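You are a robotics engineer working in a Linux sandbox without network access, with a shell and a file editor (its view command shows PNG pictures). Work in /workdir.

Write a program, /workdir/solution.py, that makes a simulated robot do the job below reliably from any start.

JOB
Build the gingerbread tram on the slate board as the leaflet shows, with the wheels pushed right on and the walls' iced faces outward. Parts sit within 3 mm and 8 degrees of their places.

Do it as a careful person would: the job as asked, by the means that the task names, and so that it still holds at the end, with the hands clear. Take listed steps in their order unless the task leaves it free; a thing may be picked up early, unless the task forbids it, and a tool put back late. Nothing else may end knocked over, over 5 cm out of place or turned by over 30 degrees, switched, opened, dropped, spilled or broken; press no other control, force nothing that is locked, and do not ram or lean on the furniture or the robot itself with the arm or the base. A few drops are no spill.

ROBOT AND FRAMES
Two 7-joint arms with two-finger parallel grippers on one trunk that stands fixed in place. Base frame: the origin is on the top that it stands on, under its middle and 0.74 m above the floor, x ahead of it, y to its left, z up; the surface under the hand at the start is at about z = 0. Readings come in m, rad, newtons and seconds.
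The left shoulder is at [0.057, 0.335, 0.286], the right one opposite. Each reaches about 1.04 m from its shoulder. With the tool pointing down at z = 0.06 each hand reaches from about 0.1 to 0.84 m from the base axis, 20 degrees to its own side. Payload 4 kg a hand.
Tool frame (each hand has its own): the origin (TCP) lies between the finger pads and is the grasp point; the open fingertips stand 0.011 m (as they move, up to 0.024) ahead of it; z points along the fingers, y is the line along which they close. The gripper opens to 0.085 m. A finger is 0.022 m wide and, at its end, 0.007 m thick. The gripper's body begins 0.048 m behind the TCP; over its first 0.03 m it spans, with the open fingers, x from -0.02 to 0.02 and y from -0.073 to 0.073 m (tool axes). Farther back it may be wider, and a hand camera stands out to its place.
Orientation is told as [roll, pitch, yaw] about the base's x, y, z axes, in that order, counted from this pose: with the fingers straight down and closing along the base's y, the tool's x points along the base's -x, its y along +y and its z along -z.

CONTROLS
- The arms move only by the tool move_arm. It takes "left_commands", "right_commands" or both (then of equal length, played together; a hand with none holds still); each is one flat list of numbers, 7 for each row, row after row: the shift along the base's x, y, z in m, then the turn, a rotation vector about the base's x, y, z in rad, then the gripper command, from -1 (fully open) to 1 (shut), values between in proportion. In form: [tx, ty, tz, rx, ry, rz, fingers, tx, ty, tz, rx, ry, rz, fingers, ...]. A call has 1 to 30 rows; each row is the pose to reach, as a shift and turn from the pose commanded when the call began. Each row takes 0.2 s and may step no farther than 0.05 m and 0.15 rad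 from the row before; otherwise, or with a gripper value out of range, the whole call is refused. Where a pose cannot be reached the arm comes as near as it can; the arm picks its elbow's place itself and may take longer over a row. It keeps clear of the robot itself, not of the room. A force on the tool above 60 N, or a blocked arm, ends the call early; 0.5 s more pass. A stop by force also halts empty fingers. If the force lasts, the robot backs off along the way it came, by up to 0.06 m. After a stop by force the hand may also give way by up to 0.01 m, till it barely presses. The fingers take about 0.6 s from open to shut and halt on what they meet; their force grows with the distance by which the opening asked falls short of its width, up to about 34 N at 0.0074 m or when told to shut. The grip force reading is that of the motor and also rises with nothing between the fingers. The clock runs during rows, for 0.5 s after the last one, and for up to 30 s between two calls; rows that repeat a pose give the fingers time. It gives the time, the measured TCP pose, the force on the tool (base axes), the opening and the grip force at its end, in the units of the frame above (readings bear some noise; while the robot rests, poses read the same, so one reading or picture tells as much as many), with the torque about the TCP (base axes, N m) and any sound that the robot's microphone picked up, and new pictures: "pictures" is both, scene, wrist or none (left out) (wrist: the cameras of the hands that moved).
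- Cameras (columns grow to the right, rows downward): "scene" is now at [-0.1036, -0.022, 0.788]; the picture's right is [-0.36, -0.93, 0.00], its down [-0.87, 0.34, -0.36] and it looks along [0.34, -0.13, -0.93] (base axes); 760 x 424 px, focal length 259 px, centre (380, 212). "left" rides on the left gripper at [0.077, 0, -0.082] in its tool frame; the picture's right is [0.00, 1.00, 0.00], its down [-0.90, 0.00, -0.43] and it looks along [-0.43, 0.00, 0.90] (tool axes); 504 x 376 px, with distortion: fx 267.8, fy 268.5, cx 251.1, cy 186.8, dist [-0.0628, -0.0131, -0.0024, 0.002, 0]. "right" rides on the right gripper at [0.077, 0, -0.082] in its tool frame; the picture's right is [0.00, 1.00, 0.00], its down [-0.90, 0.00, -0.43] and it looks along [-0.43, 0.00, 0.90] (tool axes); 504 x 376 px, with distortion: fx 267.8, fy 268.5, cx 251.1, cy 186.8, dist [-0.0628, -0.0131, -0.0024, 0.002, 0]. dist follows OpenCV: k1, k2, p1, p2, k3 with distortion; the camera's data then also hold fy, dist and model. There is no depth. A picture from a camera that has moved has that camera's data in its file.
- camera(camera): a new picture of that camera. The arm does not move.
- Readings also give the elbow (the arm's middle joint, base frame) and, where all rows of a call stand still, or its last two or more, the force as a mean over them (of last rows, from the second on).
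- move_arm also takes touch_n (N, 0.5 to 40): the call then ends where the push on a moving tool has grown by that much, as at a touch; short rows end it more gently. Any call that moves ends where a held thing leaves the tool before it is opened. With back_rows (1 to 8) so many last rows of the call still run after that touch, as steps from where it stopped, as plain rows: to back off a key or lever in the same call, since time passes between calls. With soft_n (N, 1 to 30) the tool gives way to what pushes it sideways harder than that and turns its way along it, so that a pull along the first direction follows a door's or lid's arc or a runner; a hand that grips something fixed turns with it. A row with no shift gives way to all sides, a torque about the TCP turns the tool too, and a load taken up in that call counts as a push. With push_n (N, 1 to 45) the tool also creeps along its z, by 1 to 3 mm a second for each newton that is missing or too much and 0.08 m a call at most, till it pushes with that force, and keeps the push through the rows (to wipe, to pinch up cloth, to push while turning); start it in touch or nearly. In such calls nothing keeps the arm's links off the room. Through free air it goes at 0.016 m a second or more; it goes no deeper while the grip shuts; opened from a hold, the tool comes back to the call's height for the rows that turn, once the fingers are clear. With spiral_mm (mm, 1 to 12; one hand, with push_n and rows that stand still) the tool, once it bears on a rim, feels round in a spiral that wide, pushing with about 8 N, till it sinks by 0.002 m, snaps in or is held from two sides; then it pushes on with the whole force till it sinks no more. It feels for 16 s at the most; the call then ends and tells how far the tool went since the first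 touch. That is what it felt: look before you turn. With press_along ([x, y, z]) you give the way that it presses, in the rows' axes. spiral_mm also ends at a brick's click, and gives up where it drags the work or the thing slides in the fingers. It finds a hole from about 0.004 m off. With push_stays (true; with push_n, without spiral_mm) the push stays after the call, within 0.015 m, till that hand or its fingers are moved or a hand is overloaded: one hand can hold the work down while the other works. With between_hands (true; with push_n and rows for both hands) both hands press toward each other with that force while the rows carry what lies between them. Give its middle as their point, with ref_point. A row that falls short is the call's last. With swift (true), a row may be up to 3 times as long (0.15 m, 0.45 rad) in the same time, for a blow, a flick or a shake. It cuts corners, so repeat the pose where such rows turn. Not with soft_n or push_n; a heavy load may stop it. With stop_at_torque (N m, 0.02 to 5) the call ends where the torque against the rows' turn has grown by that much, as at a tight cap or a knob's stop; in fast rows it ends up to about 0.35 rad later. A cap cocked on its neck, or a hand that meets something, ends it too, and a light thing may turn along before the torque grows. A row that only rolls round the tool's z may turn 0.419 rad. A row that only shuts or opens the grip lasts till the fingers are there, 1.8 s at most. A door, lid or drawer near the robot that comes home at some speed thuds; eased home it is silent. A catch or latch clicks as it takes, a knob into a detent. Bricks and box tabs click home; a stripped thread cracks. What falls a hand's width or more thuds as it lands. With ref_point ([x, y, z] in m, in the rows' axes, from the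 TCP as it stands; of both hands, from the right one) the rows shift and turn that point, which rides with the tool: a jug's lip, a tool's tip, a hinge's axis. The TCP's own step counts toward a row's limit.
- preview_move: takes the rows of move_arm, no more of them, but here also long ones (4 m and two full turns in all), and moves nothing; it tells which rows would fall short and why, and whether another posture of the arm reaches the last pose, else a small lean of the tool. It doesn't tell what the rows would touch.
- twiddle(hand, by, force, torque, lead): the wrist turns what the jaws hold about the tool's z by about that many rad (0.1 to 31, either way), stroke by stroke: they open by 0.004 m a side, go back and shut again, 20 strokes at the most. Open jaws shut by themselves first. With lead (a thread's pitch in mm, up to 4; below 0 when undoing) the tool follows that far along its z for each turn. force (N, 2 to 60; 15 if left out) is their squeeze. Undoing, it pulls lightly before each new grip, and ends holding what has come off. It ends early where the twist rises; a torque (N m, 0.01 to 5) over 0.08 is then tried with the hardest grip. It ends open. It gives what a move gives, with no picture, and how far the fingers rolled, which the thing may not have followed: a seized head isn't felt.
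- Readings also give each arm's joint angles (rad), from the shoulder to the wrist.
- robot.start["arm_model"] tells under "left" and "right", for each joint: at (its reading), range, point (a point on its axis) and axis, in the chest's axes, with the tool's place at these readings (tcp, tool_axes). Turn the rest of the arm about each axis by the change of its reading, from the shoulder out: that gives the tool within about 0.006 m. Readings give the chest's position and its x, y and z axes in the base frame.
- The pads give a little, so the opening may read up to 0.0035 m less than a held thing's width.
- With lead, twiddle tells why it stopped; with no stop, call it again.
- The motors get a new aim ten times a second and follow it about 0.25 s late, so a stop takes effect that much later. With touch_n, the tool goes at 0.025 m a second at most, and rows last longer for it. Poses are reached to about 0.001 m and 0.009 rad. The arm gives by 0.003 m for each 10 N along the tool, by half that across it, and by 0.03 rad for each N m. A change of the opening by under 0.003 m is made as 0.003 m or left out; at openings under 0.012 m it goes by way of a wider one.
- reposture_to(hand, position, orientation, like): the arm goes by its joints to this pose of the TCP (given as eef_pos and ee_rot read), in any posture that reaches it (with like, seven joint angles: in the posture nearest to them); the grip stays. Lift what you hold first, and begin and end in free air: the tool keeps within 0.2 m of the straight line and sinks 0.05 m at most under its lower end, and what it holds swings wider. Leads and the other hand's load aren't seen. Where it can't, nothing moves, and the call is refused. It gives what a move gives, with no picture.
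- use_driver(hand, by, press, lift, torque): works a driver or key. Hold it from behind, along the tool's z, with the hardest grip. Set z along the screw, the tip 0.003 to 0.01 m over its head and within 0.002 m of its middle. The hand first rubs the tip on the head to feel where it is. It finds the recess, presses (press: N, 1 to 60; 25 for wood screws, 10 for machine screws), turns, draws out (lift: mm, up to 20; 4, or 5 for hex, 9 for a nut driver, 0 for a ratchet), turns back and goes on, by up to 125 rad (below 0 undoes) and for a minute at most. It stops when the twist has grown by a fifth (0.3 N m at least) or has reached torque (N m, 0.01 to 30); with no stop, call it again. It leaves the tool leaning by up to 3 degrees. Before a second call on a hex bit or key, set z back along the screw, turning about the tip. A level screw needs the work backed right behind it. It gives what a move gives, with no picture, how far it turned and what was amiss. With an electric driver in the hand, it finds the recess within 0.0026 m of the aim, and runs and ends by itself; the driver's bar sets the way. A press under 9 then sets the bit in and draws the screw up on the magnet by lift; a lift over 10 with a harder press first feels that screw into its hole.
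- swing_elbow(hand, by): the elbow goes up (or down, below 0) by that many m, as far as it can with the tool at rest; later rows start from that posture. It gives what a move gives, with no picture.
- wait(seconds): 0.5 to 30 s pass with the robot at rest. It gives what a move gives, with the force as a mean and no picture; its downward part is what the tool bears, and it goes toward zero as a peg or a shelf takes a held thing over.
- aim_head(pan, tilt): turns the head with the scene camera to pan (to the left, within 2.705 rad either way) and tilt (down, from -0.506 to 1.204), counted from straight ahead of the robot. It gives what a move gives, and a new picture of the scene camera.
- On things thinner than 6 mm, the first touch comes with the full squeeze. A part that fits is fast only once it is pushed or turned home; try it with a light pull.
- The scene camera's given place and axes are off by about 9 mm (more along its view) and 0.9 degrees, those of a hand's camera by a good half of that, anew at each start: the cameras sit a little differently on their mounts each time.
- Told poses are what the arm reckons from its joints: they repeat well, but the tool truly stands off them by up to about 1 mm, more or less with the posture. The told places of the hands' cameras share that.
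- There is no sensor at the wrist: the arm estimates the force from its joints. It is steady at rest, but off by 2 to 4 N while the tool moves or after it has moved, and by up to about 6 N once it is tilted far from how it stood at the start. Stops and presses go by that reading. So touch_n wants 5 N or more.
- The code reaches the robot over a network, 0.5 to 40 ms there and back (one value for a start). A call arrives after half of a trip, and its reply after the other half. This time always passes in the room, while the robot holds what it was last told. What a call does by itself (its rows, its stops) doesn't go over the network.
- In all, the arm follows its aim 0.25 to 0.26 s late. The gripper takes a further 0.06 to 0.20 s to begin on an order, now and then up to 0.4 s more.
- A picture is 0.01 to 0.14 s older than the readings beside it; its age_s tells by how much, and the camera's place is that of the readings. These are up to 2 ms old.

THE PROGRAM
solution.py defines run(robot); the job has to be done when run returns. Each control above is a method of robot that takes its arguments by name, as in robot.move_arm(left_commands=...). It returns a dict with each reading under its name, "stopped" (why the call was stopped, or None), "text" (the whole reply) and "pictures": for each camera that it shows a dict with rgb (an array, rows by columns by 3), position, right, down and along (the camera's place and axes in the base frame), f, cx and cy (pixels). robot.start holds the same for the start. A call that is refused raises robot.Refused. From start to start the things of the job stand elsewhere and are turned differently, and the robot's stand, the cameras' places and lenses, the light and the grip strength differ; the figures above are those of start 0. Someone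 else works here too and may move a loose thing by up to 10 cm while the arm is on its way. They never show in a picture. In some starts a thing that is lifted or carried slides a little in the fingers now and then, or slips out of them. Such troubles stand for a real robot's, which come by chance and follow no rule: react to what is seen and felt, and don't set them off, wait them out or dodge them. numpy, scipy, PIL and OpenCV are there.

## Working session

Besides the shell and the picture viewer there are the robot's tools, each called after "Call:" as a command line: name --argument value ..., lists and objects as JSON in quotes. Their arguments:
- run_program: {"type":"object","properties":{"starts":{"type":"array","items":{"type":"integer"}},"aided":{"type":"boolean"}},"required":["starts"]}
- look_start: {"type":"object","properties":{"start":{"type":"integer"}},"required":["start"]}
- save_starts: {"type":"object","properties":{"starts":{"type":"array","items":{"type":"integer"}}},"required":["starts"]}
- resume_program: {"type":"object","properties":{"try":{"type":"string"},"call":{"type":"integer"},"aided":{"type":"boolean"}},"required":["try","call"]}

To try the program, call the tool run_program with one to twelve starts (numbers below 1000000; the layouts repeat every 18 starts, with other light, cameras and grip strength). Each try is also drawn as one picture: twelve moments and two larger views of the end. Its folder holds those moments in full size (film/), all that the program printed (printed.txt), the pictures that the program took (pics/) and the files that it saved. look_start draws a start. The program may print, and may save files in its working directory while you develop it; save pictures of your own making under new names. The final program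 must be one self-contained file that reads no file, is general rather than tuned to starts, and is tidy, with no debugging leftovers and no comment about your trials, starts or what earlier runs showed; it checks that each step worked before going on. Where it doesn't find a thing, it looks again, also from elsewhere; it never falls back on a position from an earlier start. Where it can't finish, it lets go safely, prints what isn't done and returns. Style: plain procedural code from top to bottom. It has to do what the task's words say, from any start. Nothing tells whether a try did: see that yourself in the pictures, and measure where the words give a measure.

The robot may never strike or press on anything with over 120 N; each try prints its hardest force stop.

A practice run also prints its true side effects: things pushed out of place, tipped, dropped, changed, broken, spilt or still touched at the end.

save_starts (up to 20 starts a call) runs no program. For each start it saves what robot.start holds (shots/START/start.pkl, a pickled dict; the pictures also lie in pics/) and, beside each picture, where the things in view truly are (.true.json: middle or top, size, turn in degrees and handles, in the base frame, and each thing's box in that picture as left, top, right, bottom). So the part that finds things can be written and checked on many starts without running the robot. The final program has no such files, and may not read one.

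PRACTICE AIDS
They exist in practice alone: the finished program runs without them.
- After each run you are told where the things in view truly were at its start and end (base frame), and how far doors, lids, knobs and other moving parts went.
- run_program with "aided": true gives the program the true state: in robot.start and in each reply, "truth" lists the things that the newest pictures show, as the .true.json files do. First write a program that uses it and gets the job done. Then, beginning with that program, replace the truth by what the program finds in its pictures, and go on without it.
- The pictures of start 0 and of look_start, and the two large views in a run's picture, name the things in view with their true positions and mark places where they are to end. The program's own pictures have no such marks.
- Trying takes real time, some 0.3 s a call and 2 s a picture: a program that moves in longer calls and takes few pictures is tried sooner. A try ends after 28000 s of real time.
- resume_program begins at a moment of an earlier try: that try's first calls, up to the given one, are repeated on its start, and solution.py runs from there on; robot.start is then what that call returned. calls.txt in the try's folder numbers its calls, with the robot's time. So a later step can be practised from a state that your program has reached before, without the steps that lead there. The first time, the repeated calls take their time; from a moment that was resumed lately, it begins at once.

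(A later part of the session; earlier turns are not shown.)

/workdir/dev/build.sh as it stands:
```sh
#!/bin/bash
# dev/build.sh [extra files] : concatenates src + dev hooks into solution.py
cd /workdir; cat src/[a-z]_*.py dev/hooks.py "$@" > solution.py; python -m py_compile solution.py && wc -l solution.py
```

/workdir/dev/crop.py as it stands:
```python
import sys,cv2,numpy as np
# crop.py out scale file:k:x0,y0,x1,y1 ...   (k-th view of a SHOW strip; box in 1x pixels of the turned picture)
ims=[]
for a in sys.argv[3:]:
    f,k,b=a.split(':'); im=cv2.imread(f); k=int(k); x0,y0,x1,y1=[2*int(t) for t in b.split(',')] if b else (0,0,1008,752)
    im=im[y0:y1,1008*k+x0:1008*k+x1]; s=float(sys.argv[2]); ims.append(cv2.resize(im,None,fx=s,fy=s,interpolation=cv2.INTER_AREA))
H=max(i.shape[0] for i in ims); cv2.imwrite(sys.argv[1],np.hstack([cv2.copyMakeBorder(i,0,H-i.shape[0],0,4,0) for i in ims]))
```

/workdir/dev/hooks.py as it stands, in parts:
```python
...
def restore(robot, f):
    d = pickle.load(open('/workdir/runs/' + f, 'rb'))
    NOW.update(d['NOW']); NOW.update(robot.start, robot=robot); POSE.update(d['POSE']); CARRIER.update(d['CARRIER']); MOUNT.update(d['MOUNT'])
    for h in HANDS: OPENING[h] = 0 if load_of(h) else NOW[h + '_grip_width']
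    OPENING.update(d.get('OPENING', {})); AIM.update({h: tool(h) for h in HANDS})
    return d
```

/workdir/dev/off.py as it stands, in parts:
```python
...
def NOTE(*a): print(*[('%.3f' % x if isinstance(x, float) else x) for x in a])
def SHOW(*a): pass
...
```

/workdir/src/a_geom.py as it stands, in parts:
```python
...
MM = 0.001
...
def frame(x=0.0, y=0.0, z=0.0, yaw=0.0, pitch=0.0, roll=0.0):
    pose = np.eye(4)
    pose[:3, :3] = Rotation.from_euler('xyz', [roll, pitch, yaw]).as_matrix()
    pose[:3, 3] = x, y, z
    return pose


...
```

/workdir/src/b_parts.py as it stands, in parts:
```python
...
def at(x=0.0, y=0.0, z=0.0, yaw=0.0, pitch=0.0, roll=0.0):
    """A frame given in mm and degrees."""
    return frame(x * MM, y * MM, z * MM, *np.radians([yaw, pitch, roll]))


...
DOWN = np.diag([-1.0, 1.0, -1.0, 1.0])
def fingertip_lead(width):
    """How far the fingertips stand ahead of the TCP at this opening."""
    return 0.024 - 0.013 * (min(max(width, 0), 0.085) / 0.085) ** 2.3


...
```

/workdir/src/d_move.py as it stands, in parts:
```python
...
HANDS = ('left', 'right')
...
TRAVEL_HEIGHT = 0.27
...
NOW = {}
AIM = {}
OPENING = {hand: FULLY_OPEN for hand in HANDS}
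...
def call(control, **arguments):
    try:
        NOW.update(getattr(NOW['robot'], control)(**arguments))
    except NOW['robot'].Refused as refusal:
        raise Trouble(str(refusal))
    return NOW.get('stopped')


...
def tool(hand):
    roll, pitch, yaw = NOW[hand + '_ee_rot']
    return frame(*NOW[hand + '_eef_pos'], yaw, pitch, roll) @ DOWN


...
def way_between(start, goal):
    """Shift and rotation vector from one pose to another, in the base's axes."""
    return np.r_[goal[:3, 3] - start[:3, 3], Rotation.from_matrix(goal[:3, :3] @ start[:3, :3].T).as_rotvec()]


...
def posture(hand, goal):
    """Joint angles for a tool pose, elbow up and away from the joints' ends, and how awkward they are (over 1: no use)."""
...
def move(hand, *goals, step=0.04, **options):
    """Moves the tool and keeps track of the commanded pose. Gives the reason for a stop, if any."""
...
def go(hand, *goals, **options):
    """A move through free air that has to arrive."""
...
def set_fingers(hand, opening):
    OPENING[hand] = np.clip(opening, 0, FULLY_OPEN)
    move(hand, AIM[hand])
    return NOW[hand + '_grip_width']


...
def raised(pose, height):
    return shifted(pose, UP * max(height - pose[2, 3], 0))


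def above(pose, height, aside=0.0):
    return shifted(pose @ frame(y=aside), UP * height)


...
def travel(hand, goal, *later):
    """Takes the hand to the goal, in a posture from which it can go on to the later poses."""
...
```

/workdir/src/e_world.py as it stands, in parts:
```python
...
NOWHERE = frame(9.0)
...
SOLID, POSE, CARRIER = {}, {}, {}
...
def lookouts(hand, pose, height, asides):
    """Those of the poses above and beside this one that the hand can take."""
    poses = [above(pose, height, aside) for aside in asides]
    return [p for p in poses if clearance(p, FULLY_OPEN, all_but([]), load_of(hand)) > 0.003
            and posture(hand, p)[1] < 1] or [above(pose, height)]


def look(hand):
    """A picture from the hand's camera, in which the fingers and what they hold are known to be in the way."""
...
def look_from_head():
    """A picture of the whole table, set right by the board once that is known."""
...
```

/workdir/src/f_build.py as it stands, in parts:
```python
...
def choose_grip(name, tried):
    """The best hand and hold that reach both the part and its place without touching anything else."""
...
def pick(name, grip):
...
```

```bash
cd /workdir && python - <<'E'
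p='src/e_world.py'; s=open(p).read()
s=s.replace('''            and posture(hand, p)[1] < 1] or [above(pose, height)]''','''            and max(posture(hand, q)[1] for q in (p, raised(p, TRAVEL_HEIGHT))) < 1] or [above(pose, height)]''')
open(p,'w').write(s)
E
cat > dev/x5.py <<'E'

def run(robot):
    restore(robot, '024_start40/s055_survey.pkl')
    plan = [('wheel 1', (0.50, 0.16), 0.27), ('wheel 2', (0.38, 0.0), 0.13), ('wheel 3', (0.28, -0.1), 0.12), ('sign 1', (0.28, 0.1), 0.27), ('sign 2', (0.26, -0.03), 0.15), ('pantograph', (0.33, 0.45), 0.27),
            ('end wall 1', (0.5, 0.25), 0.27), ('side wall 1', (0.4, -0.45), 0.27), ('roof', (0.53, -0.1), 0.27), ('floor', (0.25, -0.12), 0.27)]
    for name, xy, z in plan:
        try:
            grip = choose_grip(name, [])
            pick(name, grip); hand = grip['hand']
            goal = AIM[hand].copy(); goal[:3, 3] = *xy, z
            travel(hand, goal)
            set_fingers(hand, NOW[hand + '_grip_width'] + 5 * MM)
            NOTE(name, NOW['text'][-300:])
            del CARRIER[name]; POSE[name] = NOWHERE
            SHOW(name + ' dropped', [look(hand)])
        except Trouble as t:
            NOTE('TROUBLE', name, t)
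    SHOW('all', [look_from_head()])
    for t in NOW['truth']: NOTE(t)
E
dev/build.sh dev/x5.py
```

```text
1323 solution.py
```

Call:
resume_program --try "024_start40" --call 55 --aided true

```text
start 40: the program ran to its end; ended at 467 s after 161 calls; force stops 0; side effects: tram floor was dropped, not set down; tram side was dropped, not set down; tram roof was dropped, not set down; picture: runs/027_start40/film.png
truly, at the start (base frame, m): slate board middle [0.379, 0.029, 0.03], turned -86.0 degrees; chocolate wheel middle [0.281, 0.298, 0.02], turned -113.0 degrees; chocolate wheel middle [0.327, 0.279, 0.02], turned -113.0 degrees; chocolate wheel middle [0.254, 0.233, 0.02], turned -113.0 degrees; chocolate wheel middle [0.3, 0.214, 0.02], turned -113.0 degrees; gingerbread floor middle [0.177, -0.216, 0.012], turned 11.0 degrees; gingerbread end wall middle [0.43, 0.378, 0.053], turned -104.0 degrees; gingerbread end wall middle [0.401, 0.262, 0.053], turned -104.0 degrees; gingerbread side wall middle [0.418, -0.246, 0.036], turned -87.0 degrees; gingerbread side wall middle [0.47, -0.243, 0.036], turned -87.0 degrees; gingerbread roof middle [0.345, -0.241, 0.01], turned -95.0 degrees; marzipan sign middle [0.199, 0.158, 0.009], turned 90.0 degrees; marzipan sign middle [0.214, 0.101, 0.009], turned -117.0 degrees; chocolate pantograph middle [0.214, 0.406, 0.033], turned -108.0 degrees; biscuit holder middle [0.415, 0.32, 0.011], turned -104.0 degrees; biscuit holder middle [0.291, 0.256, 0.006], turned -113.0 degrees
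truly, at the end (base frame, m): slate board middle [0.379, 0.029, 0.03], turned -86.0 degrees; chocolate wheel middle [0.494, 0.162, 0.014], turned -106.0 degrees; chocolate wheel middle [0.327, 0.279, 0.02], turned -113.0 degrees; chocolate wheel middle [0.378, -0.003, 0.06], turned -109.0 degrees; chocolate wheel middle [0.309, 0.013, 0.014], turned 91.0 degrees; gingerbread floor middle [0.282, -0.168, 0.015], turned 15.0 degrees; gingerbread end wall middle [0.479, 0.162, 0.037], turned 148.0 degrees; gingerbread end wall middle [0.401, 0.262, 0.053], turned -104.0 degrees; gingerbread side wall middle [0.377, -0.451, 0.002], turned -91.0 degrees; gingerbread side wall middle [0.466, -0.243, 0.036], turned -85.0 degrees; gingerbread roof middle [0.507, -0.102, 0.022], turned -94.0 degrees; marzipan sign middle [0.262, -0.03, 0.009], turned 95.0 degrees; marzipan sign middle [0.281, 0.1, 0.009], turned -117.0 degrees; chocolate pantograph middle [0.38, -0.123, 0.003], turned -1.0 degrees; biscuit holder middle [0.214, 0.406, 0.01], turned -108.0 degrees
```

```bash
cd /workdir && grep -E "TROUBLE|'name'|sound|thud|SLID" runs/027_start40/log.txt | cut -c1-260
```

```text
heard: thud
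heard: thud
heard: thud
heard: thud
[96 354/195] TROUBLE pantograph it found no way there; nothing moved
heard: thud
heard: thud
heard: thud
heard: thud
[161 467/296] {'name': 'slate board', 'centre': [0.379, 0.029, 0.03], 'size': [0.23, 0.13, 0.059], 'yaw': -86.0, 'tilt': 0, 'foot_top_z': [0.0, 0.059]}
[161 467/296] {'name': 'chocolate wheel', 'centre': [0.494, 0.162, 0.014], 'size': [0.028, 0.028, 0.011], 'yaw': -106.0, 'tilt': 90, 'foot_top_z': [-0.004, 0.031]}
[161 467/296] {'name': 'chocolate wheel', 'centre': [0.327, 0.279, 0.02], 'size': [0.028, 0.028, 0.011], 'yaw': -113.0, 'tilt': 90, 'foot_top_z': [0.002, 0.037]}
[161 467/296] {'name': 'chocolate wheel', 'centre': [0.378, -0.003, 0.06], 'size': [0.028, 0.028, 0.011], 'yaw': -109.0, 'tilt': 45, 'foot_top_z': [0.042, 0.077]}
[161 467/296] {'name': 'chocolate wheel', 'centre': [0.309, 0.013, 0.014], 'size': [0.028, 0.028, 0.011], 'yaw': 91.0, 'tilt': 90, 'foot_top_z': [-0.005, 0.033]}
[161 467/296] {'name': 'gingerbread floor', 'centre': [0.282, -0.168, 0.015], 'size': [0.176, 0.054, 0.024], 'yaw': 15.0, 'tilt': 2, 'foot_top_z': [0.0, 0.029]}
[161 467/296] {'name': 'gingerbread end wall', 'centre': [0.479, 0.162, 0.037], 'size': [0.074, 0.006, 0.09], 'yaw': 148.0, 'tilt': 90, 'foot_top_z': [0.0, 0.074]}
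[161 467/296] {'name': 'gingerbread end wall', 'centre': [0.401, 0.262, 0.053], 'size': [0.074, 0.006, 0.09], 'yaw': -104.0, 'tilt': 0, 'foot_top_z': [0.008, 0.098]}
[161 467/296] {'name': 'gingerbread side wall', 'centre': [0.377, -0.451, 0.002], 'size': [0.168, 0.006, 0.06], 'yaw': -91.0, 'tilt': 90, 'foot_top_z': [-0.001, 0.005]}
[161 467/296] {'name': 'gingerbread side wall', 'centre': [0.466, -0.243, 0.036], 'size': [0.168, 0.006, 0.06], 'yaw': -85.0, 'tilt': 0, 'foot_top_z': [0.006, 0.066]}
[161 467/296] {'name': 'gingerbread roof', 'centre': [0.507, -0.102, 0.022], 'size': [0.176, 0.056, 0.02], 'yaw': -94.0, 'tilt': 27, 'foot_top_z': [0.0, 0.043]}
[161 467/296] {'name': 'marzipan sign', 'centre': [0.262, -0.03, 0.009], 'size': [0.034, 0.015, 0.018], 'yaw': 95.0, 'tilt': 0, 'foot_top_z': [0.0, 0.018]}
[161 467/296] {'name': 'marzipan sign', 'centre': [0.281, 0.1, 0.009], 'size': [0.034, 0.015, 0.018], 'yaw': -117.0, 'tilt': 0, 'foot_top_z': [0.0, 0.018]}
[161 467/296] {'name': 'chocolate pantograph', 'centre': [0.38, -0.123, 0.003], 'size': [0.05, 0.006, 0.051], 'yaw': -1.0, 'tilt': 90, 'foot_top_z': [0.0, 0.006]}
[161 467/296] {'name': 'biscuit holder', 'centre': [0.214, 0.406, 0.01], 'size': [0.056, 0.044, 0.02], 'yaw': -108.0, 'tilt': 0, 'foot_top_z': [0.0, 0.02]}
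```

```bash
cd /workdir
cat > dev/x6.py <<'E'

def run(robot):
    NOW.update(robot.start, robot=robot)
    AIM.update({hand: tool(hand) for hand in HANDS})
    for label, M in (('V', frame(0.42, 0, 0.3) @ at(roll=45)), ('level giver', frame(0.42, 0, 0.25))):
        # wheel frame M: taker = right, from +z; giver = left along -y
        T = M @ at(0, -8.3, -6.7, 90) @ DOWN @ frame(z=-fingertip_lead(0.028))
        best = None
        for flip in (90, -90):
            G = M @ at(roll=-90) @ at(0, 0, -4.3, flip - 90) @ DOWN @ frame(z=-fingertip_lead(0.028))
            NOTE(label, flip, 'giver', posture('left', G), G[:3, :3].T, 'taker', posture('right', T), T[:3, :3].T)
            if best is None or posture('left', G)[1] < posture('left', best)[1]: best = G
        G = best
        OPENING.update(left=0.028, right=0.038)
        try:
            for hand, goal in (('left', G @ frame(z=-0.1)), ('right', T @ frame(z=-0.1))):
                set_fingers(hand, OPENING[hand])
                r = call('reposture_to', hand=hand, position=goal[:3, 3].tolist(), like=posture(hand, goal)[0].tolist(), orientation=Rotation.from_matrix((goal @ DOWN)[:3, :3]).as_euler('xyz').tolist())
                AIM[hand] = goal
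                NOTE(hand, r, way_between(tool(hand), goal) / MM)
            go('left', G)
            for d in (0.06, 0.04, 0.03, 0.02, 0.01, 0):
                r = move('right', T @ frame(z=-d), step=0.005)
                NOTE(d, r, way_between(tool('right'), T @ frame(z=-d)) / MM, way_between(tool('left'), G) / MM, NOW['right_ft_force'], NOW['text'][:150].replace('\n', ' '))
            SHOW(label, [look('left'), look('right')])
            go('right', T @ frame(z=-0.12)); go('left', G @ frame(z=-0.1))
        except Trouble as t:
            NOTE('TROUBLE', t)
E
dev/build.sh dev/x6.py
```

```text
1332 solution.py
```

Call:
resume_program --try "024_start40" --call 1

```text
start 40: the program ran to its end; ended at 65 s after 30 calls; force stops 0; side effects: none; picture: runs/028_start40/film.png
truly, at the start (base frame, m): slate board middle [0.379, 0.029, 0.03], turned -86.0 degrees; chocolate wheel middle [0.281, 0.298, 0.02], turned -113.0 degrees; chocolate wheel middle [0.327, 0.279, 0.02], turned -113.0 degrees; chocolate wheel middle [0.254, 0.233, 0.02], turned -113.0 degrees; chocolate wheel middle [0.3, 0.214, 0.02], turned -113.0 degrees; gingerbread floor middle [0.177, -0.216, 0.012], turned 11.0 degrees; gingerbread end wall middle [0.43, 0.378, 0.053], turned -104.0 degrees; gingerbread end wall middle [0.401, 0.262, 0.053], turned -104.0 degrees; gingerbread side wall middle [0.418, -0.246, 0.036], turned -87.0 degrees; gingerbread side wall middle [0.47, -0.243, 0.036], turned -87.0 degrees; gingerbread roof middle [0.345, -0.241, 0.01], turned -95.0 degrees; marzipan sign middle [0.199, 0.158, 0.009], turned 90.0 degrees; marzipan sign middle [0.214, 0.101, 0.009], turned -117.0 degrees; chocolate pantograph middle [0.214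, 0.406, 0.033], turned -108.0 degrees; biscuit holder middle [0.415, 0.32, 0.011], turned -104.0 degrees; biscuit holder middle [0.291, 0.256, 0.006], turned -113.0 degrees
truly, at the end (base frame, m): slate board middle [0.379, 0.029, 0.03], turned -86.0 degrees; chocolate wheel middle [0.281, 0.298, 0.02], turned -113.0 degrees; chocolate wheel middle [0.327, 0.279, 0.02], turned -113.0 degrees; chocolate wheel middle [0.254, 0.233, 0.02], turned -113.0 degrees; chocolate wheel middle [0.3, 0.214, 0.02], turned -113.0 degrees; gingerbread floor middle [0.177, -0.216, 0.012], turned 11.0 degrees; gingerbread end wall middle [0.43, 0.378, 0.053], turned -104.0 degrees; gingerbread end wall middle [0.401, 0.262, 0.053], turned -104.0 degrees; gingerbread side wall middle [0.418, -0.246, 0.036], turned -87.0 degrees; gingerbread side wall middle [0.47, -0.243, 0.036], turned -87.0 degrees; gingerbread roof middle [0.345, -0.241, 0.01], turned -95.0 degrees; marzipan sign middle [0.199, 0.158, 0.009], turned 90.0 degrees; marzipan sign middle [0.214, 0.101, 0.009], turned -117.0 degrees; chocolate pantograph middle [0.214, 0.406, 0.033], turned -108.0 degrees; leaflet middle [0.656, 0.025, 0.133], turned -102.0 degrees; biscuit holder middle [0.291, 0.256, 0.006], turned -113.0 degrees
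```

```bash
cd /workdir && cat runs/028_start40/log.txt | cut -c1-300; tail -5 runs/028_start40/printed.txt
```

```text
[0 10/3] V 90 giver (array([-0.58,  0.54, -1.24,  1.84, -0.25,  0.71,  2.8 ]), np.float64(0.5069132479205113)) [[-1.    0.    0.  ]
 [ 0.    0.71 -0.71]
 [ 0.   -0.71 -0.71]] taker (array([ 0.03,  0.27, -0.28,  1.87, -0.87,  0.95, -1.35]), np.float64(0.3647911845992174)) [[-0.   -0.71 -0.71]
 [-1.    0.    0.  ]
 [ 0.    0.71 -0.71]]
[0 10/3] V -90 giver (array([ 0.05,  0.26, -0.26,  1.86, -0.86,  0.97,  0.19]), np.float64(0.3611407536837207)) [[ 1.    0.   -0.  ]
 [ 0.   -0.71  0.71]
 [ 0.   -0.71 -0.71]] taker (array([ 0.03,  0.27, -0.28,  1.87, -0.87,  0.95, -1.35]), np.float64(0.3647911845992174)) [[-0.   -0.71 -0.71]
 [-1.    0.    0.  ]
 [ 0.    0.71 -0.71]]
[2 16/5] left None [ 0.2   0.23 -0.77 -0.4   1.    1.59]
[4 29/11] right None [ 0.4   0.1   0.66 -1.6  -2.82 -1.03]
[6 33/12] 0.060 None [-0.2   0.19  0.38  0.4  -2.12 -0.32] [ 0.1  -0.28 -0.38 -0.4   0.    0.59] [0.2, 1.0, -0.3] clock: 32.8 left_eef_pos: [0.4199, 0.0135, 0.3136] left_ee_rot: [0.785, 0.0, 3.141] left_ft_force: [-0.8, -1.5, -1.4] left_moment: [0.29, 0.01, 0.13] 
[7 34/13] 0.040 None [ 0.2   0.03  0.23  0.4  -2.12 -0.32] [ 0.1  -0.28 -0.38 -0.4   0.    0.59] [0.5, 1.0, -0.7] clock: 34.5 left_eef_pos: [0.4199, 0.0135, 0.3136] left_ee_rot: [0.785, 0.0, 3.141] left_ft_force: [-0.8, -1.4, -1.3] left_moment: [0.32, 0.01, 0.13] 
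[8 36/14] 0.030 None [-0.3  -0.4  -0.04  0.4  -2.12 -0.32] [ 0.1  -0.28 -0.38 -0.4   0.    0.59] [0.8, 0.6, -0.9] clock: 35.9 left_eef_pos: [0.4199, 0.0135, 0.3136] left_ee_rot: [0.785, 0.0, 3.141] left_ft_force: [-0.6, -1.4, -1.4] left_moment: [0.3, 0.03, 0.11] l
[9 37/14] 0.020 None [-0.2  -0.13  0.39 -1.6  -2.82 -1.03] [ 0.1  -0.28 -0.38 -0.4   0.    0.59] [-0.7, 1.8, 0.7] clock: 37.0 left_eef_pos: [0.4199, 0.0135, 0.3136] left_ee_rot: [0.785, 0.0, 3.141] left_ft_force: [-0.6, -1.4, -1.3] left_moment: [0.31, 0.01, 0.13] 
[10 38/15] 0.010 None [-0.1   0.14  0.32  0.4  -2.83 -1.03] [ 0.1  -0.28 -0.38 -0.4   0.    0.59] [0.2, 0.5, -0.4] clock: 38.3 left_eef_pos: [0.4199, 0.0135, 0.3136] left_ee_rot: [0.785, 0.0, 3.141] left_ft_force: [-0.7, -1.4, -1.4] left_moment: [0.29, 0.02, 0.13] 
[11 40/15] 0 None [ 0.3   0.31  0.05  0.4  -2.83 -1.03] [ 0.1  -0.28 -0.38 -0.4   0.    0.59] [0.3, 2.1, -0.6] clock: 39.5 left_eef_pos: [0.4199, 0.0135, 0.3136] left_ee_rot: [0.785, 0.0, 3.141] left_ft_force: [-0.5, -1.5, -1.3] left_moment: [0.3, 0.04, 0.11] l
[15 42/19] level giver 90 giver (array([-0.79,  1.75, -1.56,  2.12,  0.49,  0.25,  2.8 ]), np.float64(0.6528528120353018)) [[-1.  0.  0.]
 [ 0.  0. -1.]
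 [ 0. -1. -0.]] taker (array([ 0.73,  0.45,  0.  ,  1.41,  0.  ,  1.28, -2.3 ]), np.float64(1.5611580065334887e-05)) [[-0. -1.  0.]
 [-1.  0.  0.]
 [ 0.  0. -1.]]
[15 42/19] level giver -90 giver (array([-0.52,  1.05, -0.75,  2.13, -1.39,  0.95,  1.39]), np.float64(0.6344632208641328)) [[ 1.  0. -0.]
 [ 0. -0.  1.]
 [ 0. -1. -0.]] taker (array([ 0.73,  0.45,  0.  ,  1.41,  0.  ,  1.28, -2.3 ]), np.float64(1.5611580065334887e-05)) [[-0. -1.  0.]
 [-1.  0.  0.]
 [ 0.  0. -1.]]
[17 47/21] left None [-0.1  -0.21 -0.4   2.21 -2.   -2.59]
[19 52/23] right None [-0.1   0.    0.59 -0.    2.   -2.2 ]
[21 55/24] 0.060 None [ 0.2  -0.1   0.59 -2.   -0.   -2.2 ] [ 0.3   0.09  0.3   1.2   0.   -0.59] [-1.3, -1.3, 0.1] clock: 55.4 left_eef_pos: [0.4197, 0.0186, 0.2497] left_ee_rot: [1.572, 0.0, -3.141] left_ft_force: [0.8, -2.4, 0.4] left_moment: [0.64, 0.24, 0.26] l
[22 57/25] 0.040 None [ 0.   -0.4  -0.31 -2.    2.   -2.2 ] [ 0.3   0.09  0.3   1.2   0.   -0.59] [-0.9, 0.7, 2.4] clock: 57.1 left_eef_pos: [0.4197, 0.0186, 0.2497] left_ee_rot: [1.572, 0.0, -3.141] left_ft_force: [0.7, -2.2, 0.4] left_moment: [0.62, 0.26, 0.28] l
[23 58/26] 0.030 None [ 0.1   0.    0.39 -2.    2.   -2.2 ] [ 0.3   0.09  0.3   1.2   0.   -0.59] [-1.2, 0.8, 2.0] clock: 58.3 left_eef_pos: [0.4197, 0.0186, 0.2497] left_ee_rot: [1.572, 0.0, -3.141] left_ft_force: [0.9, -2.3, 0.6] left_moment: [0.65, 0.25, 0.25] l
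[24 60/26] 0.020 None [-0.2  -0.3   0.39 -2.   -0.   -2.2 ] [ 0.3   0.09  0.3   1.2   0.   -0.59] [-1.1, 0.4, 0.0] clock: 59.6 left_eef_pos: [0.4197, 0.0186, 0.2497] left_ee_rot: [1.572, 0.0, -3.141] left_ft_force: [0.8, -2.4, 0.5] left_moment: [0.65, 0.25, 0.26] l
[25 61/27] 0.010 None [ 0.2   0.2   0.29 -2.    2.   -2.2 ] [ 0.3   0.09  0.3   1.2   0.   -0.59] [-2.1, -0.3, 0.9] clock: 61.0 left_eef_pos: [0.4197, 0.0186, 0.2497] left_ee_rot: [1.572, 0.0, -3.141] left_ft_force: [0.8, -2.4, 0.5] left_moment: [0.65, 0.27, 0.26] l
[26 62/27] 0 None [ 0.2   0.   -0.01 -2.    2.   -2.2 ] [ 0.3   0.09  0.3   1.2   0.   -0.59] [-1.3, 0.8, 0.4] clock: 62.3 left_eef_pos: [0.4197, 0.0186, 0.2497] left_ee_rot: [1.572, 0.0, -3.141] left_ft_force: [0.8, -2.4, 0.3] left_moment: [0.62, 0.25, 0.25] l
```

```bash
cd /workdir && ls runs/028_start40; python dev/crop.py tmp/a.png 0.6 runs/028_start40/s013_V.jpg:0: runs/028_start40/s013_V.jpg:1:
```

```text
calls.txt
film
film.png
log.txt
pics
printed.txt
s013_V.jpg
s013_V.pkl
s028_level_giver.jpg
s028_level_giver.pkl
solution.py
```

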